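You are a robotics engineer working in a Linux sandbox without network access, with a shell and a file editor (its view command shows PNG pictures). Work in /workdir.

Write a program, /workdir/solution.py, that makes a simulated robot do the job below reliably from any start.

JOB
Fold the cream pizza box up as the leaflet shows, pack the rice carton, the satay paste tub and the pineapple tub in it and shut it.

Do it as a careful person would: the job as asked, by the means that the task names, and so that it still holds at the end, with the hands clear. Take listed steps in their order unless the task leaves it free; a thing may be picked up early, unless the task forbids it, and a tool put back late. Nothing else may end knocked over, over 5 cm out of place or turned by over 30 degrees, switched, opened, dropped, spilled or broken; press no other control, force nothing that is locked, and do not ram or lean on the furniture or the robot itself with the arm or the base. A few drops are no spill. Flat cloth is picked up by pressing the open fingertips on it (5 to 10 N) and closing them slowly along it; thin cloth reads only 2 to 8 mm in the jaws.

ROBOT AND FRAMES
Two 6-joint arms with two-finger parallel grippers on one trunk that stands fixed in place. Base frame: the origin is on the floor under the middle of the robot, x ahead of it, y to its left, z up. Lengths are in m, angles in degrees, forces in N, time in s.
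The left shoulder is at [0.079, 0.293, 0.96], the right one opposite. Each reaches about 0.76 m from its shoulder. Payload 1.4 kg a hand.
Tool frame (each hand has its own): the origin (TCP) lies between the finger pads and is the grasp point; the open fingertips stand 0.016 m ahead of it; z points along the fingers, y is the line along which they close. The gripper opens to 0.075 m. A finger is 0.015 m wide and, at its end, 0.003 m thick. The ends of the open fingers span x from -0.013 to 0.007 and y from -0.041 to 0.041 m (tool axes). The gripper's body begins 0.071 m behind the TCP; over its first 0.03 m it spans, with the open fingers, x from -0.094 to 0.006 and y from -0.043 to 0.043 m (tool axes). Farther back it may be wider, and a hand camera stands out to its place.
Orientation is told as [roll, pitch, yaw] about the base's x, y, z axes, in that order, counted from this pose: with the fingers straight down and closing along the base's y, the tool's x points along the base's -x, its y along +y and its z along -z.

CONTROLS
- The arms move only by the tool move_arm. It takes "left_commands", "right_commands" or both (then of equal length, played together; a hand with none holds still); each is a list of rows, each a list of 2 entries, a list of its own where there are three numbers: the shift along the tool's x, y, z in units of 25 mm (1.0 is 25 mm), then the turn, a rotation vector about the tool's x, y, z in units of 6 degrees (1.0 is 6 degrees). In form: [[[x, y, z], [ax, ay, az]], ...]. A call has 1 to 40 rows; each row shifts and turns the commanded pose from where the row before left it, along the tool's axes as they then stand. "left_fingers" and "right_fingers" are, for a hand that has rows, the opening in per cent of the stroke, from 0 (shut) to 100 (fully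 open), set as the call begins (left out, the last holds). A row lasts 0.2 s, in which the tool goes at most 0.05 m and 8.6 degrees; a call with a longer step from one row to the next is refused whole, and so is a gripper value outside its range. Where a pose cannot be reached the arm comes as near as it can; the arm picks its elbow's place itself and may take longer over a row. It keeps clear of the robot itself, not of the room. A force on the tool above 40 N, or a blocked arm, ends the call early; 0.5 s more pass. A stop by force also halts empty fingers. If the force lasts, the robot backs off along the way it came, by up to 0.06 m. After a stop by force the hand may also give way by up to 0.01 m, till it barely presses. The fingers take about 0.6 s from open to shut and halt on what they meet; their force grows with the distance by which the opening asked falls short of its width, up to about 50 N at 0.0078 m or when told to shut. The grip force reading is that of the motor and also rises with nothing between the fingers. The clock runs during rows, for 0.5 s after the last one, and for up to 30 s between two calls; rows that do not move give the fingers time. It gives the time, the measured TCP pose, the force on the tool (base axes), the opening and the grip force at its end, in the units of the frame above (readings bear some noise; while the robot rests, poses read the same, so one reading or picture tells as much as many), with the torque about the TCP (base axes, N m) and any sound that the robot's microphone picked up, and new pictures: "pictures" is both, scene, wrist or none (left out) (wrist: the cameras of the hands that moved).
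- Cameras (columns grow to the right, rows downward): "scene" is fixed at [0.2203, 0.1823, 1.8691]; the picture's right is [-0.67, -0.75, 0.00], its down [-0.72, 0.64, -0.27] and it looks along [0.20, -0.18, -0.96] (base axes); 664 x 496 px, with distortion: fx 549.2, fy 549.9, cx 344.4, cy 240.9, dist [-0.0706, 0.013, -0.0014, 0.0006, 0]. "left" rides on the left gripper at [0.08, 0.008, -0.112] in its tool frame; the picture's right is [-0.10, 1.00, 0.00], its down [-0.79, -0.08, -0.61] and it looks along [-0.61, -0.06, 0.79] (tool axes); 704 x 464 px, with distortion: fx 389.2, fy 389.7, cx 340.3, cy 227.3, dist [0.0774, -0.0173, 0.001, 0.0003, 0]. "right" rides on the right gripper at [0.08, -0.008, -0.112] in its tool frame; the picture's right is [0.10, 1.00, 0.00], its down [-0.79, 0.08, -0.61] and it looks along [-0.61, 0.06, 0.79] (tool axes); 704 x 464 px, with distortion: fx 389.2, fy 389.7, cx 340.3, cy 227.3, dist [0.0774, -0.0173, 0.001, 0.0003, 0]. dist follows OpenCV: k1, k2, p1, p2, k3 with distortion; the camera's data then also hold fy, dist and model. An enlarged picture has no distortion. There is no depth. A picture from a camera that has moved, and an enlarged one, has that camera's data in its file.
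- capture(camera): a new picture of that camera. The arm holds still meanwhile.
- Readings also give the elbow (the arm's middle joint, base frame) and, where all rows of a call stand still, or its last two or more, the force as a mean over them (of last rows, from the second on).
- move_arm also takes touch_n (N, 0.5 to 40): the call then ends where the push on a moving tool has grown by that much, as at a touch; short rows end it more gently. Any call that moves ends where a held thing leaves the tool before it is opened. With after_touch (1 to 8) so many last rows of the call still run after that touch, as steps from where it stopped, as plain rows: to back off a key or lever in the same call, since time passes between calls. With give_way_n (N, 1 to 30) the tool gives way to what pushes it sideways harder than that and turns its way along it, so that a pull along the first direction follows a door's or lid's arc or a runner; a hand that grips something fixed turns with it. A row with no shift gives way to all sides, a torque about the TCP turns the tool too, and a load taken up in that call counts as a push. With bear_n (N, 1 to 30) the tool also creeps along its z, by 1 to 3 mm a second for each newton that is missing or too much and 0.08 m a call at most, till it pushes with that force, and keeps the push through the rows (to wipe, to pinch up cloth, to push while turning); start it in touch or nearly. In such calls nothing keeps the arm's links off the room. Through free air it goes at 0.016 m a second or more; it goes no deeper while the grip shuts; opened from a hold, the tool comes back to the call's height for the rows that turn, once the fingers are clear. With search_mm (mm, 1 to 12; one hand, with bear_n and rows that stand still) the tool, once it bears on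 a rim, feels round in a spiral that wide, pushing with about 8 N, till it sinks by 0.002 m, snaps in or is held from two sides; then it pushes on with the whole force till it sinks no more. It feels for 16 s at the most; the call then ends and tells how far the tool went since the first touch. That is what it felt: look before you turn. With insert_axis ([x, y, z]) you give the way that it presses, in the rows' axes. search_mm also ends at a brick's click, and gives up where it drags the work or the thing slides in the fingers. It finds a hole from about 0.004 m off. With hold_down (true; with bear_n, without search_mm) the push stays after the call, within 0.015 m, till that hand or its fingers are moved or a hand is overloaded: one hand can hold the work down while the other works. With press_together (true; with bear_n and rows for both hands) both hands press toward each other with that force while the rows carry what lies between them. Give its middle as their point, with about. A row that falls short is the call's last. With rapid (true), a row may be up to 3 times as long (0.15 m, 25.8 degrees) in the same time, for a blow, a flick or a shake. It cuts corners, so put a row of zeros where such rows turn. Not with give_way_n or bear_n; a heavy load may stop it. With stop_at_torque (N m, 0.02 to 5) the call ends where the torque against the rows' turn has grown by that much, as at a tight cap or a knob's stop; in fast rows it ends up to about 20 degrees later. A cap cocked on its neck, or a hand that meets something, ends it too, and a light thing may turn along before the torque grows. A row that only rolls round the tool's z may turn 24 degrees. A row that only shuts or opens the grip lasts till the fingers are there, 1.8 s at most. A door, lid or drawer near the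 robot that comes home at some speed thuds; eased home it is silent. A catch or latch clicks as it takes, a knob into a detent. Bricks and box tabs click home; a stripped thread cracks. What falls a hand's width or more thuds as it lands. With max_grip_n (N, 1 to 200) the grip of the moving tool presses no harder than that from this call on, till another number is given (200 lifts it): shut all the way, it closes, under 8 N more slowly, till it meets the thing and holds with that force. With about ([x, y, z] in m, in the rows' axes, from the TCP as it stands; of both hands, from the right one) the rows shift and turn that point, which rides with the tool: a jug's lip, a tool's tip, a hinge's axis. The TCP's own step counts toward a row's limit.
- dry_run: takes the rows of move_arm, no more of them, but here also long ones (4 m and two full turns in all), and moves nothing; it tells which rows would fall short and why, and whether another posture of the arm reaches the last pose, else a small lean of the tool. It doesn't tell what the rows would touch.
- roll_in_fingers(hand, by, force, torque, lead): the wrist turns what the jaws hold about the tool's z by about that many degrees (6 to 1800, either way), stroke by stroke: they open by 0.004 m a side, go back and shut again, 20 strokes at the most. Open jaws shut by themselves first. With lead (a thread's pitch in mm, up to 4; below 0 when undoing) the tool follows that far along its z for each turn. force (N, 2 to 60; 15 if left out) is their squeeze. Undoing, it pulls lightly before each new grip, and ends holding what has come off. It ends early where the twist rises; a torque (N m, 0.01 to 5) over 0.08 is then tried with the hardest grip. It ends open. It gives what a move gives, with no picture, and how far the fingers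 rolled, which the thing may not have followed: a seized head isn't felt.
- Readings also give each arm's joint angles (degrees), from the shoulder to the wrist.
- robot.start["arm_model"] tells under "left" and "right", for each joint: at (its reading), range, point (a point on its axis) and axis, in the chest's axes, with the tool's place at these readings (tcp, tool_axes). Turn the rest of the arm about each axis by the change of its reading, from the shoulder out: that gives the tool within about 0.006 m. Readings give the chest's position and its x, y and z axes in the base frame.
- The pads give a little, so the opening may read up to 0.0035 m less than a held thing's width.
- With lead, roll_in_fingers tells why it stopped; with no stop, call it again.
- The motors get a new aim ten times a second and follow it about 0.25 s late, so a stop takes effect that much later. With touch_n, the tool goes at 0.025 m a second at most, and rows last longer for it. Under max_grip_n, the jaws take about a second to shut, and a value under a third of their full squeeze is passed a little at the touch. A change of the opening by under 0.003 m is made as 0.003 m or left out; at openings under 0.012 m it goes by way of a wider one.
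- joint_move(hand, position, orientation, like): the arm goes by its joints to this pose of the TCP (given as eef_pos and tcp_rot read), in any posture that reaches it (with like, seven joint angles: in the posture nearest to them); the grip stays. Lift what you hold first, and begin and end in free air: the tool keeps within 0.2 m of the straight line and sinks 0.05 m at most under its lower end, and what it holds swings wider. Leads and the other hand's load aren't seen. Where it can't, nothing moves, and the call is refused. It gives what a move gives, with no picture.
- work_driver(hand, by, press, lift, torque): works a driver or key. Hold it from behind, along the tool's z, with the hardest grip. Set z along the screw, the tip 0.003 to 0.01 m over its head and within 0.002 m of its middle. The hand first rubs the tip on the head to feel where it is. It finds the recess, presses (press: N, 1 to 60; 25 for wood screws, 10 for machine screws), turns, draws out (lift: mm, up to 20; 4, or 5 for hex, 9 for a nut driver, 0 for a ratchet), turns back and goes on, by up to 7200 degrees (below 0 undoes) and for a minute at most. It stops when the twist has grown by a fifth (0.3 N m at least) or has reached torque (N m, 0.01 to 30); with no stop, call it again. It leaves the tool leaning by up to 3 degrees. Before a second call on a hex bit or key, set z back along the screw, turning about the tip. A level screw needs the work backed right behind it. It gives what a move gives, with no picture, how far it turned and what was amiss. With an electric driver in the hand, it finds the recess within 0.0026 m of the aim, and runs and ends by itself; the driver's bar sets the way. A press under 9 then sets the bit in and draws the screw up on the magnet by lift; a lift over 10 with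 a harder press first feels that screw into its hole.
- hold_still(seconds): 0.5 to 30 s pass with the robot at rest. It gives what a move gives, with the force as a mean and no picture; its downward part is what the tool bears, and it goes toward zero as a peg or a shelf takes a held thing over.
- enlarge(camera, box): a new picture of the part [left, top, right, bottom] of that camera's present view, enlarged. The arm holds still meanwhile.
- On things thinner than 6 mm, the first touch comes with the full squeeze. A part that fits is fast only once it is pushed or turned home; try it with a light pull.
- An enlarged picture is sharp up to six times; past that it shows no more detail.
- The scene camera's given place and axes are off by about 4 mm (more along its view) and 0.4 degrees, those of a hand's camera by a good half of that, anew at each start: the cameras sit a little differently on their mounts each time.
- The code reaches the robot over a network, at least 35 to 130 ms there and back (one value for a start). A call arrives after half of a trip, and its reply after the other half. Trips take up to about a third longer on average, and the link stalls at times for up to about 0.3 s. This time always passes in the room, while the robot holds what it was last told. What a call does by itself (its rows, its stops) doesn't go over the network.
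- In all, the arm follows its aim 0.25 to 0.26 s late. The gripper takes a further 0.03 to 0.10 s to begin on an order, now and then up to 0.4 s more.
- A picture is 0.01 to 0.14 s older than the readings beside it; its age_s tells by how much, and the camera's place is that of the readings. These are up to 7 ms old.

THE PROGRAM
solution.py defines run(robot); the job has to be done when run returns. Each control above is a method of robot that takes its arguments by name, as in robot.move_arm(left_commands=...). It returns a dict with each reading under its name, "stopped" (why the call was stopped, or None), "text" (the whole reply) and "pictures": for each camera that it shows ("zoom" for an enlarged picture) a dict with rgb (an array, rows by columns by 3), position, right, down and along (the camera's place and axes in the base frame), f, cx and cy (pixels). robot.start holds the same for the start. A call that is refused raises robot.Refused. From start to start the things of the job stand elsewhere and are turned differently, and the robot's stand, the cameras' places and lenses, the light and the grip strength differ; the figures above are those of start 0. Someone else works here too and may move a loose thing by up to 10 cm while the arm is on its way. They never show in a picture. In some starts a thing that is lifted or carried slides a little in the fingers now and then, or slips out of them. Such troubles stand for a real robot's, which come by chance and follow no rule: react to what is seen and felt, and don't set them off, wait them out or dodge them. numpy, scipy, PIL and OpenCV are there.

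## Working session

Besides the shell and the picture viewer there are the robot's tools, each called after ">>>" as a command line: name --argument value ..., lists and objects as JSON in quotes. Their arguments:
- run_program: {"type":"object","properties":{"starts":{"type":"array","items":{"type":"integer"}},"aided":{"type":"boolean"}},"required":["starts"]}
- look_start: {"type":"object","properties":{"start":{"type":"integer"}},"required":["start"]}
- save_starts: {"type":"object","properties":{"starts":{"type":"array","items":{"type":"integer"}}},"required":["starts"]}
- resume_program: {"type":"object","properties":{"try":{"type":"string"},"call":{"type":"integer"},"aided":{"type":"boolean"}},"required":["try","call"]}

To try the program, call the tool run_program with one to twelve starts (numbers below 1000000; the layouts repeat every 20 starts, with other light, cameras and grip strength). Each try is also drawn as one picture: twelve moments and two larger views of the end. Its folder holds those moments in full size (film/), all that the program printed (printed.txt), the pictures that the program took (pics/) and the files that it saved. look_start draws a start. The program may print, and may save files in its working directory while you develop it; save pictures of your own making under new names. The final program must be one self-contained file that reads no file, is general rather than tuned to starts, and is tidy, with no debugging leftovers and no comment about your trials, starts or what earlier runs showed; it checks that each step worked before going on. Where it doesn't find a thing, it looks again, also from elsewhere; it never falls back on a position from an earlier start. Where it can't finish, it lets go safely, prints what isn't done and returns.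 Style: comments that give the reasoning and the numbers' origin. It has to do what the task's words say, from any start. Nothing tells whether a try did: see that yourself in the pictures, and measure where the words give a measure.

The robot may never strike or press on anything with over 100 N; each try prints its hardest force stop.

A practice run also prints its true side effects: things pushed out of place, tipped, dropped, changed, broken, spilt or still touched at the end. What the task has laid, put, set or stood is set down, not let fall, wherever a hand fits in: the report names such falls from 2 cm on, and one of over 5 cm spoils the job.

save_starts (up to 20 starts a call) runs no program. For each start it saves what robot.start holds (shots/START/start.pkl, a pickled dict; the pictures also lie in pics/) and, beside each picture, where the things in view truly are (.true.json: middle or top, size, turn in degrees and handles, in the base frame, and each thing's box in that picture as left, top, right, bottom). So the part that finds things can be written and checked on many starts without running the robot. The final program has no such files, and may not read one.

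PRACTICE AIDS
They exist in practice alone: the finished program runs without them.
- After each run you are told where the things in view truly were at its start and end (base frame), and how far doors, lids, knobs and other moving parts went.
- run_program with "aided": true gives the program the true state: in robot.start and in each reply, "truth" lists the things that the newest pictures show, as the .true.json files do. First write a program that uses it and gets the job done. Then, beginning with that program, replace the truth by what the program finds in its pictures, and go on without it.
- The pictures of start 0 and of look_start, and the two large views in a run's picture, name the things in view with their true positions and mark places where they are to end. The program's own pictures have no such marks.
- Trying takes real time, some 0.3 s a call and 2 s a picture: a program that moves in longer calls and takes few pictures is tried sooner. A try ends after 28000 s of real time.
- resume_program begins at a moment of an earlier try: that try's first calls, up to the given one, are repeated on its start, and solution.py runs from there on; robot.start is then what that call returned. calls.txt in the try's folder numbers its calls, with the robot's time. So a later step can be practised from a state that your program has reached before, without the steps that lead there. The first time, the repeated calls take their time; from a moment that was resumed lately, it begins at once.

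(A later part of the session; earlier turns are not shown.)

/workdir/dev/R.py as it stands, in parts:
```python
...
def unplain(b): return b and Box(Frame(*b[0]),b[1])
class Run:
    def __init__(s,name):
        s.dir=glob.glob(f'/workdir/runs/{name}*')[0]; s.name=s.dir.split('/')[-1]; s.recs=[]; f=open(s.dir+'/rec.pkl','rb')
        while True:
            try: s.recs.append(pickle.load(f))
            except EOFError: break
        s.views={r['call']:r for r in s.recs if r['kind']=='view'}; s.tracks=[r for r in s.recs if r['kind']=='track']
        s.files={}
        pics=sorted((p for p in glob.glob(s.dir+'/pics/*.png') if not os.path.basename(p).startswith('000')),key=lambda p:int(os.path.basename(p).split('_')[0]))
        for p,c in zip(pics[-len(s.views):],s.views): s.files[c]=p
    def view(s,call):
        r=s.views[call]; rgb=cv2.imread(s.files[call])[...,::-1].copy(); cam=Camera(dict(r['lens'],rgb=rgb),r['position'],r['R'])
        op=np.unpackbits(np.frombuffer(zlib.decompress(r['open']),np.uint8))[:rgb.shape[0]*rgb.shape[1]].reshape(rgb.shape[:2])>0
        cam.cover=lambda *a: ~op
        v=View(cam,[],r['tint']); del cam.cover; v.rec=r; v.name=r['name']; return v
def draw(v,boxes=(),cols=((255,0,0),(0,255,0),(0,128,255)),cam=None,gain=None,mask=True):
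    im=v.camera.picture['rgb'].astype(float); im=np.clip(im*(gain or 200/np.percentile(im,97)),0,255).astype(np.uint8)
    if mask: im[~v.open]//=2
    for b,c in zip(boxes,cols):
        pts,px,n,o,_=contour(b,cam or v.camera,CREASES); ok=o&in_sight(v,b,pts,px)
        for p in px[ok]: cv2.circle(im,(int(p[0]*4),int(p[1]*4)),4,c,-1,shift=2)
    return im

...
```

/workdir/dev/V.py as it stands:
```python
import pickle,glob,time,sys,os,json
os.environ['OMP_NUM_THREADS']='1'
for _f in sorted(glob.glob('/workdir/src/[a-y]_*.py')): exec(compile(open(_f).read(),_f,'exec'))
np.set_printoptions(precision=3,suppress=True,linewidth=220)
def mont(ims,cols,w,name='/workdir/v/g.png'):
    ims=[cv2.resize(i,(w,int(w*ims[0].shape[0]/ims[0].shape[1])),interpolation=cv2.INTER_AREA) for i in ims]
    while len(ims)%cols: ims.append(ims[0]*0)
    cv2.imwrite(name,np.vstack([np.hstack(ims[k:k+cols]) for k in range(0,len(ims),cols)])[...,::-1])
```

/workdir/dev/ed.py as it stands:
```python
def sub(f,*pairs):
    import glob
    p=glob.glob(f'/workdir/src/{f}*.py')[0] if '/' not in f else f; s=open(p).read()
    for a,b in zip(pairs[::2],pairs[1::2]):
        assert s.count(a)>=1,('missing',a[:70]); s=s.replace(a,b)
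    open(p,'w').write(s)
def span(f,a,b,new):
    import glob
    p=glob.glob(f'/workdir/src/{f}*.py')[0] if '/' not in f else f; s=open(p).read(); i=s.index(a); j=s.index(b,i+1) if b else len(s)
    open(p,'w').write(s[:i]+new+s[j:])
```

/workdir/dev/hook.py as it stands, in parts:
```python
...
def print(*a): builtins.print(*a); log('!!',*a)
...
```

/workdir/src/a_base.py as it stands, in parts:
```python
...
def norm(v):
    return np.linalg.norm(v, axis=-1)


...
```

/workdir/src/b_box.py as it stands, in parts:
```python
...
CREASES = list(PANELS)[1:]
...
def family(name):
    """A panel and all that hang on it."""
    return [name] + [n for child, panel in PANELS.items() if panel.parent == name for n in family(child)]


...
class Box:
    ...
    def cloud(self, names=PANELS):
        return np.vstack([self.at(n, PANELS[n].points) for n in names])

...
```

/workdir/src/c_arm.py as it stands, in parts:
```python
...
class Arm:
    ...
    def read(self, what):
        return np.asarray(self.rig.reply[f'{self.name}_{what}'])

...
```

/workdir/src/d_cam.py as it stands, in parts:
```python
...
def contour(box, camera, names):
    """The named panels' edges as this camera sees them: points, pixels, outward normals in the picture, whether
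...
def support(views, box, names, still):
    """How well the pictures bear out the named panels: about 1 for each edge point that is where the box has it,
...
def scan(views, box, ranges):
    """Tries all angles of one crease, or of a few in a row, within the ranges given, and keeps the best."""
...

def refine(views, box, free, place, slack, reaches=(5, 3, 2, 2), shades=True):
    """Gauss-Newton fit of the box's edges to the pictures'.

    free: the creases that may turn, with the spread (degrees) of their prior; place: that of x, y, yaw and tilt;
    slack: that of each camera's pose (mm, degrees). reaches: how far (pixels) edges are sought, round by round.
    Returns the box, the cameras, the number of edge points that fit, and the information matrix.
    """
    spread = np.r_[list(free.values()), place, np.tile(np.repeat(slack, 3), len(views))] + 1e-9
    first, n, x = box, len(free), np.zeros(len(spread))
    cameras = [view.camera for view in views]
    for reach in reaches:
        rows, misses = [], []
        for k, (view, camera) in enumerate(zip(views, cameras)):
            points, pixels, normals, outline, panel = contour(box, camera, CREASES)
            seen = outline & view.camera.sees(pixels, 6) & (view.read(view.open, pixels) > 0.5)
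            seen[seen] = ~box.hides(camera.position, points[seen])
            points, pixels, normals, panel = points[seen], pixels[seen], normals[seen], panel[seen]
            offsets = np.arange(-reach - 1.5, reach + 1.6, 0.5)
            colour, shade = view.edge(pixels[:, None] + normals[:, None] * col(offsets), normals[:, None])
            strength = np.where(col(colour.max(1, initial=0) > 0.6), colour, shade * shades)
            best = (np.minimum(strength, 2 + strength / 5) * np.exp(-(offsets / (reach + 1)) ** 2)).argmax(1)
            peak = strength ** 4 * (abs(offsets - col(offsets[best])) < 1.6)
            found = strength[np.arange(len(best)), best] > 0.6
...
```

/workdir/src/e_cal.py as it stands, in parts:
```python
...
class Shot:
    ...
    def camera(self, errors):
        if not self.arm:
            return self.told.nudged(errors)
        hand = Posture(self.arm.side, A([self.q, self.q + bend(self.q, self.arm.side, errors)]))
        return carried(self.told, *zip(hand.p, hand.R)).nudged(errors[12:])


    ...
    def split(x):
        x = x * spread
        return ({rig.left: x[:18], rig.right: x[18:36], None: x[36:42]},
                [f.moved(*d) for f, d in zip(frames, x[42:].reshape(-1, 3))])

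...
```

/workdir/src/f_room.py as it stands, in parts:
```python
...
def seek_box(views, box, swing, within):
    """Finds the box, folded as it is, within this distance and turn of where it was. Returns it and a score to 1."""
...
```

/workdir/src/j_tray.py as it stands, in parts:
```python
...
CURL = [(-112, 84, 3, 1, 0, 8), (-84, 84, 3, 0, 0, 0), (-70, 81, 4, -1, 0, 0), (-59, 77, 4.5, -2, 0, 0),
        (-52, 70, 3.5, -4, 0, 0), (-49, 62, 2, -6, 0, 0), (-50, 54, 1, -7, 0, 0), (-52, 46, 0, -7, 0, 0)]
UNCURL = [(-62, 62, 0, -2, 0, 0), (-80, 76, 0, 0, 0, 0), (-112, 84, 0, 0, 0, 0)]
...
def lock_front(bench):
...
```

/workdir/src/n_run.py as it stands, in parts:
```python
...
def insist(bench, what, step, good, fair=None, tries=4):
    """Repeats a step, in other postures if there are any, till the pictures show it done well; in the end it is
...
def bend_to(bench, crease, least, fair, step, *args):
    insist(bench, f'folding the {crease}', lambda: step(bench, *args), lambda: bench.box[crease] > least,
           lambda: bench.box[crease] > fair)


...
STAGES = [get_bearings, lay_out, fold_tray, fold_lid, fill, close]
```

```bash
cd /workdir; python3 - <<'E'
import sys; sys.path.insert(0,'dev')
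from ed import *
sub('j_',"(-49, 62, 2, -6, 0, 0), (-50, 54, 1, -7, 0, 0), (-52, 46, 0, -7, 0, 0)]","(-51, 62, 1, -6, 0, 0), (-55, 54, -1, -7, 0, 0), (-58, 45, -2, -8, 0, 0)]")
E
cat > /tmp/x1.py <<'E'
def fold_tray(bench):
    bend_to(bench, 'top', 42, 35, curl_front)
    insist(bench, 'locking the front wall', lambda: lock_front(bench),
           lambda: min(bench.box[name] for name in family('front')) > 78)
STAGES[2]=fold_tray
E
dev/mk cheat=1 from=089_start13:435 film=curl_front,lock_front extra=/tmp/x1.py; cat src/m_pack.py
```

```text
2775 lines


# ------------------------------------------------------------------------------------------- packing and shutting

GRASP_HEIGHT = 0.013        # of the fingertips over what a thing stands on, m
GRASP_LEANS = (-10, 0, 10, 18, 25, 32, 40)      # with the camera's side lowered, the fingers' broad side clears the walls


def grasps(bench, arm, item, box, packed):
    """Ways to have a thing between the fingers, where it stands now or at its spot in the box; and a number for each
    that tells how the thing then sits in the hand."""
    frame, foot = item.spot_in(box) if packed else (item.frame, item.foot)
    lean, along, across, azimuth = grid(GRASP_LEANS, (0,) if item.round else (0, -0.02, 0.02),
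                                        (0,) if packed else (0, -0.008, 0.008),
                                        range(0, 360, 15 if item.round and not packed else 180))
    side = heading(frame.place[2] + azimuth)
    points = frame.origin + UP * (foot - TABLE + GRASP_HEIGHT) + side * col(along) + np.cross(UP, side) * col(across)
    ways = Ways(arm, bench.room, axes(-UP * col(cosd(lean)) - side * col(sind(lean)), side), TIP, points[:, None],
                NO_FORCE, 0.06 * abs(lean - 25) + 40 * abs(along) + 250 * abs(across),
                item.size[1] + 0.008 if packed else STROKE, 0.07 * UP, (0, 0.07 * UP), box.raised(), clear=0.001, but=item)
    return ways, (lean + along)[ways.numbers]


def plan_pack(bench, box, item):
    """Taking and putting with the thing sitting alike in the hand, so that it stays upright. The left hand has the
    lid in its way, and is asked only if the right one can't."""
    for arm in (bench.right, bench.left) if item.frame else ():
        (takes, taken), (puts, put) = (grasps(bench, arm, item, box, packed) for packed in (False, True))
        rolls = [ik(arm.side, ways.poses[0][:, 0], ways.poses[1][:, 0])[0][:, 5] for ways in (takes, puts)]
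        cost = np.where(col(taken) == put, col(takes.cost) + puts.cost + 0.02 * abs(col(rolls[0]) - rolls[1]), np.inf)
        if cost.min(initial=np.inf) < np.inf:
            i, j = np.unravel_index(cost.argmin(), cost.shape)
            return takes[i], puts[j]
    raise NoWay(f'the {item.name} is out of reach')


def in_reach(bench, item, frame):
    """Whether the thing could be packed from there."""
    now, item.frame = item.frame, frame
    try:
        return bool(plan_pack(bench, bench.box, item))
    except NoWay:
        return False
    finally:
        item.frame = now


def fetch(bench, item):
    """Drags a thing that no grasp reaches to where one does, under the shut fingertips."""
    here, lift = item.frame, UP * (item.foot - TABLE)
    R, lean, _ = upright_hands(here, (0, 15, 30, 45), range(0, 360, 45), range(0, 360, 30))
    top, sides = here.origin + lift + UP * item.size[2], item.outline(here, item.foot, (1,))
    for shift in (far * heading(toward) for far in (0.035, 0.06, 0.09) for toward in range(0, 360, 45)):
        if min(bench.room.gap(sides + shift, item).min(), bench.room.inside(top + shift) - 0.03) > 0.005 and \
                all(in_reach(bench, item, here.moved(*share * shift[:2])) for share in (1, 0.7)):
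            with suppress(NoWay):
                way = cheapest(*(Ways(arm, bench.room, R, TIP, A([top, top + shift]), 2 * unit(shift) - 4 * UP,
                                      0.05 * lean, leave=(-1, 0.04 * UP), card=bench.box.raised(), but=item)
                                 for arm in bench.arms))
                break
    else:
        raise GiveUp(f'reaching the {item.name}')
    arm, (first, last) = way.arm, way.aims
    bench.approach(way)
    arm.move(first.off(0.008 * UP))
    arm.settle(1)
    arm.move(first.off(force=-4 * UP), step=0.004)
    arm.lead([last], most=7)
    arm.move(last.off(), way.exit, step=0.01)
    item.frame = here.moved(*shift[:2])


def pack(bench, item):
    if not item.frame:
        bench.find(item)
    for _ in range(4):      # the hand's camera has the last word on where the thing is
        if not in_reach(bench, item, item.frame):
            fetch(bench, item)
        take, put = plan_pack(bench, bench.box, item)
        before = item.frame
        bench.approach(take)
        if not bench.spot(item, bench.take(take.arm), 0.04):
            bench.find(item)
        if norm(item.frame.origin - before.origin) < 0.015:
            break
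    else:
        raise Setback(f'the {item.name} was not where it had been seen')
    take, put = plan_pack(bench, bench.box, item)
    arm, aim = take.arm, take.aims[0]
    if norm(turned(arm.aim.R, take.hover.R)) > 12 or norm(arm.aim.p - take.hover.p) > 0.04:
        bench.approach(take)
    bench.make_room(put)
    arm.move(aim.off(0.033 * UP))
    arm.settle()
    arm.move(aim, step=0.01)
    arm.settle(1)
    if abs(arm.grip(0.0, max_grip_n=15) - item.size[1]) > 0.007:
        raise Setback(f'the {item.name} is not between the fingers')
    item.frame, bench.carrier = None, arm
    arm.move(take.exit, step=0.02)
    (frame, foot), aim = item.spot_in(bench.box), put.aims[0]
    bench.go(arm, put.hover, item.size[1], (item.outline(frame, foot, (0, 2)) - aim.p) @ aim.R)
    bench.confirm(arm)
    arm.move(aim.off(0.05 * UP))
    arm.settle()
    arm.move(aim.off(0.004 * UP), step=0.01)
    arm.settle(1)
    arm.move(aim.off(force=-2 * UP), step=0.004)
    arm.grip(float(arm.read('finger_gap')) + 0.008, aim.off(), 2, max_grip_n=200)
    item.frame, item.foot, bench.carrier = frame, foot, None
    arm.move(put.exit, step=0.015)
    if not bench.spot(item, bench.take(arm), 0.04):
        bench.find(item)


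# While the flap is tucked in: the lid's inclination, the y (mm) of the fingertip and its push (N). The flap springs
# out to 68 degrees and passes behind the front wall from 97 on. Pushed at its very edge that takes 3 N, about what the
# box bears without sliding; so the fingertip keeps just above the wall, and the edge slides down the fingers' flank.
TUCK = A([(162, -106, 0), (162, -86, 1), (162.5, -74, 2.5), (165, -73, 3), (168, -74, 3)], float)
OVER_WALL = 54
STOP = -91      # y (mm) of shut fingertips that touch the front wall from outside


def lowering(box):
    """Rows of the back wall's and the lid's angle, how far from the lid's hinge it is pushed (mm) and how hard (N).
    The back wall has to be upright before the wings come down, or they jam on the back ears. A fresh lid's crease is
    stiff enough for that; one that has been bent before is first pushed close to its hinge."""
    back, lid = box['back'], box['lid']
    if lid < 22:
        keys = [(back, lid, 151, 0.3), (max(back, 80), lid + 9, 105, 1.5), (90, lid + 20, 90, 2)]
    else:
        keys = [(back, lid, 14, 0.5), (90, min(lid + 4, 58), 14, 5)]
    keys = A(keys + [(90, TUCK[0, 0] - 90, 90, 2)], float)
    rows = [np.linspace(a, b, int(max(abs(b - a)[:2].sum() / 5, abs(b - a)[2] / 12)) + 1, endpoint=False)
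            for a, b in zip(keys, keys[1:])]
    return np.vstack(rows + [(90, inclination - 90, 90, 2) for inclination in [*TUCK[:, 0], 173, 181]])


def plan_shut(bench, box):
    """The left fingertips push the lid. The right ones stop the box from sliding, and then tuck the flap in."""
    frame, (back, lid, lever, force) = box.frame, lowering(box).T
    lowered = box.bent({'back': back, 'lid': lid})
    flank = (163 - lever) * np.tan(np.radians(np.maximum(0, 63 - back - lid)))      # meets a low lid's edge first
    points, inward = lowered.at('lid', np.c_[25 + 0 * lever, 131.5 + lever, -2 - flank]), lowered.along('lid', UP)
    left = Pads(-frame.ey, 0.0, (45,), (0, 15))
    R = turn(frame.ex, np.interp(back + lid, (110, 155), (0, 23))) @ left.R[:, None]    # end on, the pads do not slip
    pushes = Ways(bench.left, bench.room, R, TIP, points, inward * col(force), 0.2 * left.lean, 0.0,
                  -0.01 * inward[0] - 0.06 * left.R[:, :, 2], (-1, 0.04 * UP))
    points = frame.at([(-15, STOP, 28), (-15, -106, 36)] + [(-15, y, OVER_WALL) for y in TUCK[:, 1]])
    forces = frame.ey * col(np.r_[0, 0, TUCK[:, 2]])
    right = Pads(frame.ey, 0.0, (30,), (0, 15, 30))
    tucks = Ways(bench.right, bench.room, right.R, TIP, points, forces, 0.1 * right.lean, 0.0,
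                 0.04 * UP - 0.008 * frame.ey, (-1, 0.03 * (UP - frame.ey)))
    options = [(pushes.cost[i] + tucks.cost[j], i, j) for i, push in enumerate(pushes.bodies)
               for j, tuck in enumerate(tucks.bodies) if arms_gap(push, tuck[:, 1:2]).min() > 0.005 and
               arms_gap(push[:, -len(TUCK) - 3:-3], tuck[:, 3:-1]).min() > 0.005]
    if not options:
        raise NoWay('the two hands find no room to shut the lid')
    cost, i, j = min(options)
    push = pushes[i]
    push.cost = cost
    return push, tucks[j]


def plan_end(bench, box, _):
    """The plan for shutting, for a place where the box can also be packed."""
    push, _ = plan_shut(bench, box)
    for item in bench.room.items:
        try:
            push.cost += sum(way.cost for way in plan_pack(bench, box, item)) / 2
        except NoWay:
            push.cost += 8 + cheapest(grasps(bench, bench.right, item, box, True)[0]).cost
    return push,


def shut(bench):
    push, tuck = plan_shut(bench, bench.box)
    left, right, ey, first = bench.left, bench.right, bench.box.frame.ey, len(push.aims) - len(TUCK) - 2
    stop = tuck.aims[0]
    bench.approach(tuck)
    bench.confirm(right)
    right.move(stop.off(-0.006 * ey))
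    right.settle()
    right.move(stop.off(force=0.5 * ey), step=0.005)
    with bench.staying(right):
        bench.approach(push)
    left.move(push.hover.back(-0.06))
    left.settle(1)
    for k in range(0, first, 4):
        aims = push.aims[k:min(k + 4, first)]
        bench.rig.move({left: aims, right: [stop.off(force=ey * max(0.5, -0.7 * aims[-1].force @ ey))]}, {}, 0.012)
        if left.catch_up(5) > 0.025:
            raise Setback('the lid jams')
    right.move(stop.off(force=1.5 * ey))
    slid = ey * np.clip((right.now().point - stop.point) @ ey, -0.012, 0.004)
    right.trim = np.zeros(6)
    right.move(tuck.aims[1].off(slid), step=0.015)
    for on_lid, on_flap in zip(push.aims[first:], tuck.aims[2:]):
        aims = {left: [on_lid.off(slid, on_lid.force - 0.4 * on_flap.force)], right: [on_flap.off(slid, on_flap.force)]}
        for _ in range(3):
            bench.rig.move(aims, {}, 0.01)
            if max(left.catch_up(7), right.catch_up(4)) < 0.003:
                break
    if (on_flap.point + slid - right.now().point) @ ey > 0.007:     # pressed now, the flap would be bent outward
        raise Setback('the flap does not give way')
    # The flap's edge may now stand on the wall, if the box has slid, or the lid may rest on the fingers' flank. So the
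    # fingertip first pushes harder and then draws back, while the lid is pressed more and more.
    on_lid, left.trim = push.aims[-2], np.zeros(6)
    for press, depth, force in ((5, 0, 4), (7, 0.004, 5.5), (11, 0, 3), (12, -0.005, 0)):
        bench.rig.move({left: [on_lid.off(slid, -press * UP - 0.4 * force * ey)],
                        right: [on_flap.off(slid + depth * ey, force * ey)]}, {}, 0.008, 1)
        if left.now().point[2] < on_lid.point[2] + 0.005:
            break
    else:
        raise Setback('the flap does not go in')
    right.trim = np.zeros(6)
    bench.rig.move({left: [on_lid.off(slid, -5 * UP)], right: [right.now().off(-0.012 * ey), tuck.exit]}, {}, 0.01)
    left.lead([push.aims[-1].off(slid, -4 * UP - ey)], 0.0015, most=9)
    bench.rig.wait(3)
    left.move(push.aims[-1].off(slid), push.exit, step=0.008)
    bench.box = bench.box.bent({'flap': 90.0})
    bench.look({'back': (10, 89, 92), 'lid': (0, 90, 97)})
```

>>> resume_program --try "089_start13" --call 435 --aided true

```text
start 13: the program ran to its end; ended at 1325 s after 581 calls; force stops 0; side effects: none; picture: runs/093_start13/film.png
truly, at the start (base frame, m): cream pizza box middle [0.555, 0.2, 0.742], turned 17.0 degrees; rice carton middle [0.518, -0.31, 0.764], turned -151.0 degrees; cream pizza box inside top [0.555, 0.202, 0.743], turned 17.0 degrees; satay paste tub middle [0.435, -0.159, 0.765], turned -151.0 degrees; pineapple tub middle [0.476, -0.233, 0.765], turned -151.0 degrees; cream pizza box left side middle [0.456, 0.169, 0.742], turned to -0.0 degrees (shut 90.0, open 0.0); cream pizza box left front ear middle [0.489, 0.062, 0.742], turned to 0.0 degrees (shut 90.0, open 0.0); cream pizza box left back ear middle [0.424, 0.273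, 0.742], turned to -0.0 degrees (shut 90.0, open 0.0); rice kit board middle [0.476, -0.233, 0.744], turned -151.0 degrees; cream pizza box front wall middle [0.588, 0.096, 0.742], turned to -0.0 degrees (shut 90.0, open 0.0); cream pizza box wall top middle [0.596, 0.071, 0.742], turned to 0.0 degrees (shut 90.0, open 0.0); cream pizza box inner wall middle [0.603, 0.046, 0.742], turned to 0.0 degrees (shut 90.0, open 0.0); cream pizza box back wall middle [0.523, 0.304, 0.742], turned to -0.0 degrees (shut 90.0, open 0.0); cream pizza box left lid wing middle [0.401, 0.378, 0.741], turned to 0.0 degrees (shut 90.0, open 0.0); cream pizza box lid middle [0.492, 0.403, 0.741], turned to 0.0 degrees (shut 90.0, open 0.0); cream pizza box right side middle [0.655, 0.231, 0.742], turned to -0.0 degrees (shut 90.0, open 0.0)
truly, at the end (base frame, m): cream pizza box middle [0.422, 0.042, 0.741], turned 11.0 degrees; cream pizza box inside top [0.421, 0.044, 0.743], turned 11.0 degrees; rice kit board middle [0.476, -0.233, 0.744], turned -151.0 degrees; cream pizza box left back ear middle [0.351, 0.113, 0.764], turned to 89.4 degrees (shut 90.0, open 0.0); cream pizza box back wall middle [0.405, 0.128, 0.764], turned to 87.5 degrees (shut 90.0, open 0.0); cream pizza box left front ear middle [0.385, -0.05, 0.764], turned to 89.6 degrees (shut 90.0, open 0.0); cream pizza box right back ear middle [0.461, 0.134, 0.764], turned to 91.3 degrees (shut 90.0, open 0.0); cream pizza box wall top middle [0.437, -0.04, 0.787], turned to 80.0 degrees (shut 90.0, open 0.0)
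truly, parts that move: cream pizza box left side turns from 90 (shut) to 0 (open) degrees: -0 at the start, -0 to 91 on the way, 89.5 at the end; cream pizza box left front ear turns from 90 (shut) to 0 (open) degrees: 0 at the start, 0 to 126.5 on the way, 89.6 at the end; cream pizza box left back ear turns from 90 (shut) to 0 (open) degrees: -0 at the start, -0 to 90.3 on the way, 89.4 at the end; cream pizza box front wall turns from 90 (shut) to 0 (open) degrees: -0 at the start, -0 to 95.9 on the way, 89.5 at the end; cream pizza box wall top turns from 90 (shut) to 0 (open) degrees: 0 at the start, 0 to 98.3 on the way, 80 at the end; cream pizza box inner wall turns from 90 (shut) to 0 (open) degrees: 0 at the start, 0 to 109.7 on the way, 99 at the end; cream pizza box back wall turns from 90 (shut) to 0 (open) degrees: -0 at the start, -0 to 90.7 on the way, 87.5 at the end; cream pizza box left lid wing turns from 90 (shut) to 0 (open) degrees: 0 at the start, -0.4 to 163.7 on the way, 88.2 at the end
folding the wing+: the two hands find no room
```

```bash
cd /workdir; dev/fl 093 455 600 | cut -c1-130 | head -48; dev/lg 093 | cut -c1-230
```

```text
456 r [-10 -112 84]>[-9 -102 88]F[-4 -3 -0] @404,125,7 F76 T6 I5 s-80 fe-86 be-88 s+76 fe+90 be+92
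458 r [-10 -82 84]>[-9 -74 88]F[-3 -4 -0]  F92 T9 I8 fe-99 fe+96
462 r [-10 -82 84]>[-10 -78 85]F[-1 -1 1]  T7 I6
464 r [-10 -68 80]>[-10 -69 82]F[-3 -6 2]  F94 T12 I9 fe-112 fe+105
466 r [-10 -56 76]>[-10 -58 76]F[-3 -7 2]  F96 T24 I13 s-78 fe-126 fe+118
468 r [-10 -50 68]>[-10 -50 66]F[-2 -4 3]  T43 fe+120
470 r [-10 -50 58]>[-9 -51 59]F[1 2 8]  F94 T56 fe-116 s+78 fe+116
472 r [-10 -56 50]>[-9 -54 52]F[-2 0 9]  T66 s-82 fe-118 s+82 fe+118
478 r [-10 -59 40]>[-9 -59 43]F[1 5 11]  F86 T88 s-91 fe-107 s+92 fe+114
483 r [-10 -112 105]>[-12 -113 97]F[0 1 0]  F53 T51 I2 s-86 fe-90 s+82 fe+92
516 r [-40 -118 78]>[-39 -118 81]F[-2 -3 2]  F61 T56
518 r [-40 -99 71]>[-39 -96 73]F[-2 -3 1]  F73 T66
522 r [-40 -84 60]>[-39 -80 61]F[0 -1 2]  F84 T74 I4 fe+97
526 r [-40 -79 49]>[-39 -73 52]F[-1 -1 3]  F91 T77 I7 fe-98 s+86 fe+106
528 r [-40 -79 49]>[-38 -75 51]F[-1 -1 3]  T79
530 r [-40 -74 42]>[-39 -70 44]F[-1 -2 3]  T86 I10 s-89 s+90
532 r [-40 -74 39]>[-40 -70 43]F[-2 -4 5]  I12
534 r [-40 -74 39]>[-40 -71 40]F[0 -1 5]  T89 s+92
536 r [-40 -70 36]>[-39 -67 40]F[-1 -1 5]  fe-96 fe+104
542 r [-40 -72 32]>[-39 -68 39]F[1 0 10]  T87 I19
546 r [-40 -72 28]>[-38 -70 37]F[-1 0 13]  I21 fe+102
548 r [-40 -73 24]>[-39 -71 38]F[0 -1 11]  T84 I29
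550 r [-40 -73 20]>[-39 -71 37]F[0 0 11]  fe+100
552 r [-40 -73 20]>[-39 -72 34]F[-3 -3 14]  I35
554 r [-40 -75 15]>[-39 -74 31]F[-1 -1 7]  T98 fe-92 s+90 fe+92
556 r [-40 -75 13]>[-39 -75 28]F[-1 -1 8]  I39
558 r [-40 -75 13]>[-38 -74 17]F[-1 0 5]  I53
560 r [-35 -77 12]>[-33 -76 18]F[0 -1 2]  I58
562 r [-34 -81 18]>[-33 -81 21]F[1 -1 -0]  T70 I110 fe-90 s+88 fe+90 B2
586 r [-34 -81 18]>[-36 -83 13]F[0 0 -0]  T74 I104
===== 093_start13

[435 647] curl_front  -> 404,125,7 F53 T51 s-86 fe-90 be-88 s+82 fe+92 be+92
[496 698] lock_front  -> 403,124,6 F90 T75 I104 s+88
[603 778] lock_front
[628 799] ~ fold_tray/lock_front/lead/push/play None ['heard: click, click']  -> 403,126,7 T81 I98 s-89
[706 857] rock_tray back  -> 403,126,7 B20
[726 893] raise_lid
[726 893] let_go
[726 893] take_tray (25, 0)  -> 403,126,7 B91
[749 939] fold_wing 1
[749 939] carry [0.41 0.055 75. 0.]  -> 410,55,74 B38
[758 956] !! folding the wing+: the two hands find no room
[758 956] back_off  -> 412,56,74
[770 971] fold_wing 1
[770 971] let_go
[770 971] take_tray (25, 0)
[780 985] carry [0.41 0.042 55. 10.]  -> 410,44,55,10  -> 410,43,55,10 fl-8 w+89
[811 1033] fold_wing -1
[811 1033] carry [0.4 0.055 35. 20.]  -> 400,56,35,20  -> 399,56,35,20 B29 w-88
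[840 1090] fold_flap
[840 1090] carry [0.41 0.018 0. 0.]  -> 415,16,-1
[850 1107] ~ fold_lid/fold_flap/pinch_card/approach/go/play None ['left short: row 3 (row 3: the arm would meet the other arm; short by 0.027 m and 6.0 degrees)']  -> 414,17,-0 fl67
[883 1152] carry [0.41 0.042 9. 0.]  -> 414,42,9
[892 1172] let_go  -> 415,42,9
[901 1184] pack rice carton
[903 1188] spot rice carton True [0.525 -0.308 27. 0.] true [0.506 -0.315 -151.891 0.] [0.749, 0.779] 0
[922 1211] spot rice carton True [0.419 0.08 8. 0.] true [0.408 0.077 -170.891 0.] [0.743, 0.773] 0
[922 1211] pack satay paste tub
[924 1214] spot satay paste tub True [0.424 -0.162 0. 0.] true [0.425 -0.162 -151.891 0.] [0.749, 0.782] 0
[943 1235] spot satay paste tub True [0.386 0.006 0. 0.] true [0.386 0.005 -125.891 0.] [0.743, 0.776] 0
[943 1235] pack pineapple tub
[946 1238] spot pineapple tub True [0.464 -0.239 0. 0.] true [0.465 -0.237 -151.891 0.] [0.749, 0.782] 0
[965 1260] spot pineapple tub True [0.453 0.015 0. 0.] true [0.452 0.016 -125.891 0.] [0.743, 0.776] 0
[965 1260] shut  -> 415,39,10 B88 L94 fl86
[1016 1324] END real 847 cpu 48 mem 183 true [0.415 0.039 10.109 0.] F90 T80 I99 B88 L94 fl86 s-90 fe-90 be-89 w-88 s+90 fe+90 be+91 w+89
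```

```bash
cd /workdir; cp -r src bak/src_1240; cat > /tmp/t0.py <<'E'
exec(open('/workdir/dev/R.py').read())
from collections import Counter
for d in sorted(glob.glob('/workdir/runs/0[6-9]*/rec.pkl')):
    n=d.split('/')[-2]
    try: r=Run(n)
    except Exception as e: print(n,'bad',e); continue
    t=[x for x in r.tracks if x['truth']]
    if t: print(n,len(r.views),len(r.files),dict(Counter(x['tag'].split('/')[-2] if '/' in x['tag'] else x['tag'] for x in t)),sum(x['kind']=='confirm' for x in r.recs), type(t[-1]['doubts']).__name__)
E
python3 /tmp/t0.py
```

```text
062_start14 104 104 {'look': 16} 0 tuple
065_start0 96 96 {'look': 14} 0 tuple
068_start0 128 128 {'look': 4} 0 tuple
069_start0 50 50 {'look': 10} 0 tuple
070_start0 74 74 {'look': 2} 0 tuple
071_start0 20 20 {'look': 4} 0 tuple
072_start0 20 20 {'look': 4} 0 tuple
073_start0 5 5 {'look': 1} 0 tuple
074_start0 30 30 {'look': 6} 0 tuple
075_start0 20 20 {'look': 4} 0 tuple
076_start0 20 20 {'look': 4} 0 tuple
077_start0 20 20 {'look': 4} 0 tuple
078_start0 36 36 {'look': 8} 0 tuple
080_start0 53 53 {'look': 10} 0 tuple
081_start0 5 5 {'look': 1} 0 tuple
082_start0 5 5 {'look': 1} 0 tuple
083_start0 5 5 {'look': 1} 0 tuple
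084_start0 5 5 {'look': 1} 0 tuple
085_start0 5 5 {'look': 1} 0 tuple
086_start0 5 5 {'look': 1} 0 tuple
087_start0 5 5 {'look': 1} 0 tuple
088_start0 20 20 {'look': 4} 0 tuple
089_start11 97 97 {'look': 14} 14 tuple
089_start13 101 101 {'look': 15} 15 tuple
089_start18 62 62 {'look': 8} 5 tuple
090_start13 5 5 {'look': 1} 1 tuple
091_start13 5 5 {'look': 1} 1 tuple
092_start13 5 5 {'look': 1} 1 tuple
093_start13 80 80 {'look': 16} 13 tuple
```

```bash
cd /workdir; python3 - <<'E'
import sys; sys.path.insert(0,'dev')
from ed import *
sub('d_','''def refine(views, box, free, place, slack, reaches=(5, 3, 2, 2), shades=True):''','''def refine(views, box, free, place, slack, reaches=(5, 3, 2, 2), shades=True, names=CREASES):''',
'''            points, pixels, normals, outline, panel = contour(box, camera, CREASES)
            seen = outline & view.camera.sees''','''            points, pixels, normals, outline, panel = contour(box, camera, names)
            seen = outline & view.camera.sees''')
E
cat > /tmp/trk.py <<'E'
def agreement(views, box, names=CREASES):
    score, count = support(views, box, names, box)
    return score / max(count, 1) + 0.35

def fit_box(views, box, doubts, tilt=0.0):
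    sure = [n for n in CREASES if not any(n in family(name) for doubt in doubts for name in doubt)]
    box = refine(views, box, {}, (0.01, 0.01, 3, tilt), (0.5, 0.1), (12, 8, 5, 3), names=sure)[0]
    for doubt in doubts:
        box = scan(views, box, {name: (low, high) for name, (low, _, high) in doubt.items()})
    box = refine(views, box, dict.fromkeys(CREASES, 4), (0.003, 0.003, 1, tilt), (1.2, 0.25))[0]
    return box

def track(views, box, doubts, held):
    tilt = 2 * bool(box.frame.place[3])
    starts=[box]
    if not held:
        far, s = seek_box(views, box, 24, 0.13)
        if norm(far.cloud() - box.cloud()).max() > 0.008: starts.append(far)
    fits=[fit_box(views,b,doubts,tilt) for b in starts]
    sc=[agreement(views,b) for b in fits]
    return fits[int(np.argmax(sc))], sc
E
cat > /tmp/t1.py <<'E'
exec(open('/workdir/dev/R.py').read()); exec(open('/tmp/trk.py').read())
SHORT={'side-':'s-','side+':'s+','front':'F','top':'T','inner':'I','back':'B','lid':'L','flap':'fl','front ear-':'fe-','front ear+':'fe+','back ear-':'be-','back ear+':'be+','wing-':'w-','wing+':'w+'}
for n in sys.argv[1:]:
    r=Run(n)
    for t in r.tracks:
        if not t['truth']: continue
        views=[r.view(c) for c in t['views']]; box=unplain(t['box']); T=unplain(t['truth']); t0=time.time()
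        got,sc=track(views,box,t['doubts'],t['held']); d=got.frame.place-T.frame.place
        fresh=lambda k: t.get('stamp',{}).get(k,1e9)>=min(t['views'])
        print(n[:3],t['call'],t['tag'].split('/')[-3][:10].ljust(10),f'{d[0]*1000:4.1f} {d[1]*1000:4.1f} {d[2]:4.1f} {d[3]:4.1f}',np.round(sc,2),'T',round(float(agreement(views,T)),2),' '.join(f'{SHORT[k]}{T[k]:.0f}{got[k]-T[k]:+.0f}'+'?'*(not fresh(k)) for k in CREASES if abs(got[k]-T[k])>=3.5),f'{time.time()-t0:.1f}s',flush=True)
E
(python3 /tmp/t1.py 089_start13 093 > /tmp/o1.txt &  python3 /tmp/t1.py 089_start11 080 > /tmp/o2.txt; wait); cat /tmp/o1.txt /tmp/o2.txt
```

```text
089 59 slide      -0.9  1.4 -0.1  0.0 [0.93 0.93] T 0.78  0.8s
089 81 slide      -3.4  1.7 -0.3 -0.0 [0.53 0.53] T 0.47  0.8s
089 126 tip_blank  -2.0  0.5  0.3  0.0 [0.71] T 0.71  0.6s
089 150 tip_blank  -1.0 -0.5  0.3  0.0 [0.88] T 0.88 s-15+4 0.7s
089 207 raise_side -0.1  1.1  0.1  0.0 [0.88] T 0.78 s-15+4 0.7s
089 271 raise_side -1.2 -0.7  0.4  0.0 [0.87] T 0.81  0.7s
089 307 fold_ear    1.2 -0.5  0.3  0.0 [0.86] T 0.85  1.0s
089 342 fold_ear   -0.9  0.6  0.5  0.0 [0.88] T 0.73  1.0s
089 379 fold_ear    0.5  0.7  0.2 -0.0 [0.84] T 0.77  0.9s
089 414 fold_ear   -1.9 -0.3  0.4 -0.0 [0.85] T 0.79  1.0s
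089 435 rock_tray  -1.4 -1.4 -0.1  0.0 [0.8 0.8] T 0.65  0.8s
089 469 curl_front -4.2  0.4  0.1  0.0 [0.65 0.71] T 0.71 T1+4 s-69+7 fe-90-5 12.2s
089 504 curl_front  1.0 -0.4  0.2  0.0 [0.83] T 0.83 F63-4 T1+12 I2-7 6.7s
089 537 curl_front -0.9 -0.3 -0.1 -0.0 [0.78] T 0.68 F65-5 T1+7 6.8s
089 572 look_afres  0.4 -0.7  0.3 -0.0 [0.79] T 0.8  0.7s
089 61 slide      -0.4 -0.6  0.1 -0.0 [0.92 0.91] T 0.81  0.8s
089 83 slide      -1.4 -0.3  0.5 -0.0 [0.88 0.88] T 0.85  0.8s
089 131 look_afres  0.2 -1.1 -0.7 -0.0 [0.94 0.94] T 0.81  0.8s
089 154 tip_blank  -0.1 -0.0 -0.2  0.0 [0.97 0.97] T 0.96  0.8s
089 180 tip_blank  -1.2  0.9 -0.5  0.0 [0.91] T 0.8  0.6s
089 242 raise_side  0.2 -2.5 -0.9 -0.0 [0.71 0.71] T 0.83 s+81+29 0.8s
089 309 raise_side  1.2  0.5 -0.5 -0.0 [0.87 0.87] T 0.72  0.9s
089 345 fold_ear    2.1 -1.1 -0.7 -0.0 [0.9] T 0.68  1.0s
089 380 fold_ear    0.6 -2.5 -0.8 -0.0 [0.81] T 0.79  1.0s
089 417 fold_ear    0.4 -1.7 -0.6  0.0 [0.88] T 0.78  1.0s
089 440 look_afres  0.3 -1.7 -0.7  0.0 [0.82] T 0.72  0.7s
089 462 look_afres  0.1 -1.0 -0.6  0.0 [0.9] T 0.82  0.7s
089 484 look_afres  1.0 -0.5 -0.6  0.0 [0.77] T 0.78  0.7s
089 507 look_afres  2.8 -0.5 -0.7 -0.0 [0.85] T 0.61  0.7s
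080 611 carry       2.4  0.3  0.3 -0.0 [0.66] T 0.72 fe-90+5 0.2s
080 625 raise_lid   1.0 -1.4  0.2 -0.0 [0.85] T 0.82 fe-90-5 3.5s
080 635 carry       1.1 -1.3 -0.2  0.2 [0.74] T 0.71  0.2s
080 654 fold_wing   3.1  1.1  0.7 -0.2 [0.57] T 0.55 fl-7+11 0.8s
080 664 carry       2.9 -1.0  0.3 -0.5 [0.84] T 0.63 B34+4? 0.2s
080 685 fold_wing   5.0 -0.9  0.3 -0.6 [0.73] T 0.69  0.8s
080 694 carry       2.1 -0.7 -0.1 -0.0 [0.75] T 0.7 fe-90+4 0.2s
080 725 fold_flap   0.5 -0.7  0.4 -0.0 [0.61] T 0.41 B34-4? 0.8s
080 734 let_go      1.3 -1.0  0.5 -0.0 [0.69] T 0.73 fl68+5 fe-90+5 w+89+4 0.7s
080 840 shut       -0.5  1.8 -0.0  0.0 [0.63 0.61] T 0.62 B52+34 L52+29 fl53+36 fe-90-5 fe+90-4 35.7sTraceback (most recent call last):
  File "/tmp/t1.py", line 7, in <module>
    views=[r.view(c) for c in t['views']]; box=unplain(t['box']); T=unplain(t['truth']); t0=time.time()
           ~~~~~~^^^
  File "<string>", line 17, in view
ValueError: cannot reshape array of size 326656 into shape (496,664)
```

```bash
cd /workdir; python3 - <<'E'
s=open('dev/R.py').read()
s=s.replace("        for p,c in zip(pics[-len(s.views):],s.views): s.files[c]=p\n","        seq=[r for r in s.recs if r['kind']=='view' or r['kind']=='move' and r.get('film')]\n        for p,r in zip(pics[-len(seq):],seq):\n            if r['kind']=='view': s.files[r['call']]=p\n")
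open('dev/R.py','w').write(s)
E
cat > /tmp/t2.py <<'E'
exec(open('/workdir/dev/R.py').read()); exec(open('/tmp/trk.py').read())
ims=[]
for a in sys.argv[1:]:
    n,c=a.split(':'); r=Run(n); t=[x for x in r.tracks if x['call']==int(c)][0]
    views=[r.view(c) for c in t['views']]; box=unplain(t['box']); T=unplain(t['truth'])
    got,sc=track(views,box,t['doubts'],t['held'])
    ims+=[draw(v,(got,T)) for v in views]
mont(ims,3,640)
E
(python3 /tmp/t1.py 093 > /tmp/o1.txt &  python3 /tmp/t2.py 089_start11:242 080:840; wait); cat /tmp/o1.txt
```

```text
093 496 curl_front -1.0 -0.1  0.3 -0.0 [0.8] T 0.68 I2-5 6.6s
093 603 lock_front  1.1 -0.2  0.7 -0.0 [0.78] T 0.75 T75+16 I104-11 fe-90-5 38.2s
093 706 lock_front  0.2 -0.2  0.0 -0.0 [0.8] T 0.8 T81+11 I98-10 fe-90-6 fe+90-6 0.7s
093 726 rock_tray   1.1 -0.8 -0.2  0.0 [0.76] T 0.73 fe-90-5 0.9s
093 749 raise_lid   1.1 -1.5  0.0 -0.0 [0.78] T 0.39 B91-56? 3.1s
093 758 carry       2.2 -3.5  0.3 -0.0 [0.34] T 0.62 B38+53 0.2s
093 770 look_afres -0.3 -1.0  0.6  0.0 [0.65] T 0.66 fe-90-5? fe+90-5 0.8s
093 791 carry       0.3 -1.4 -0.1 -0.1 [0.75] T 0.72  0.2s
093 811 fold_wing   1.6  0.7  0.3 -0.7 [0.79] T 0.75  0.7s
093 821 carry       1.5 -1.6  0.2 -0.5 [0.79] T 0.68 fe+90+5 0.2s
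093 840 fold_wing   0.9 -1.0  0.7 -0.2 [0.68] T 0.73  0.8s
093 849 carry       1.6 -0.5  0.2 -0.0 [0.87] T 0.85 s-89-4 0.2s
093 883 fold_flap   2.6 -1.2  0.2 -0.0 [0.84] T 0.81 fe-90-6 fe+90+6 0.8s
093 892 carry       1.9 -0.5 -0.2 -0.0 [0.82] T 0.79 fe-90-6 0.2s
093 901 let_go     -1.5 -0.1 -0.2 -0.0 [0.75] T 0.79 fe-90-4 fe+90-6 0.8s
093 1014 shut       -0.6 -1.3  0.1 -0.0 [0.78] T 0.76 L94-5 fl86+4 be-89-4 w-88-6 fe+90-4 18.7s
```

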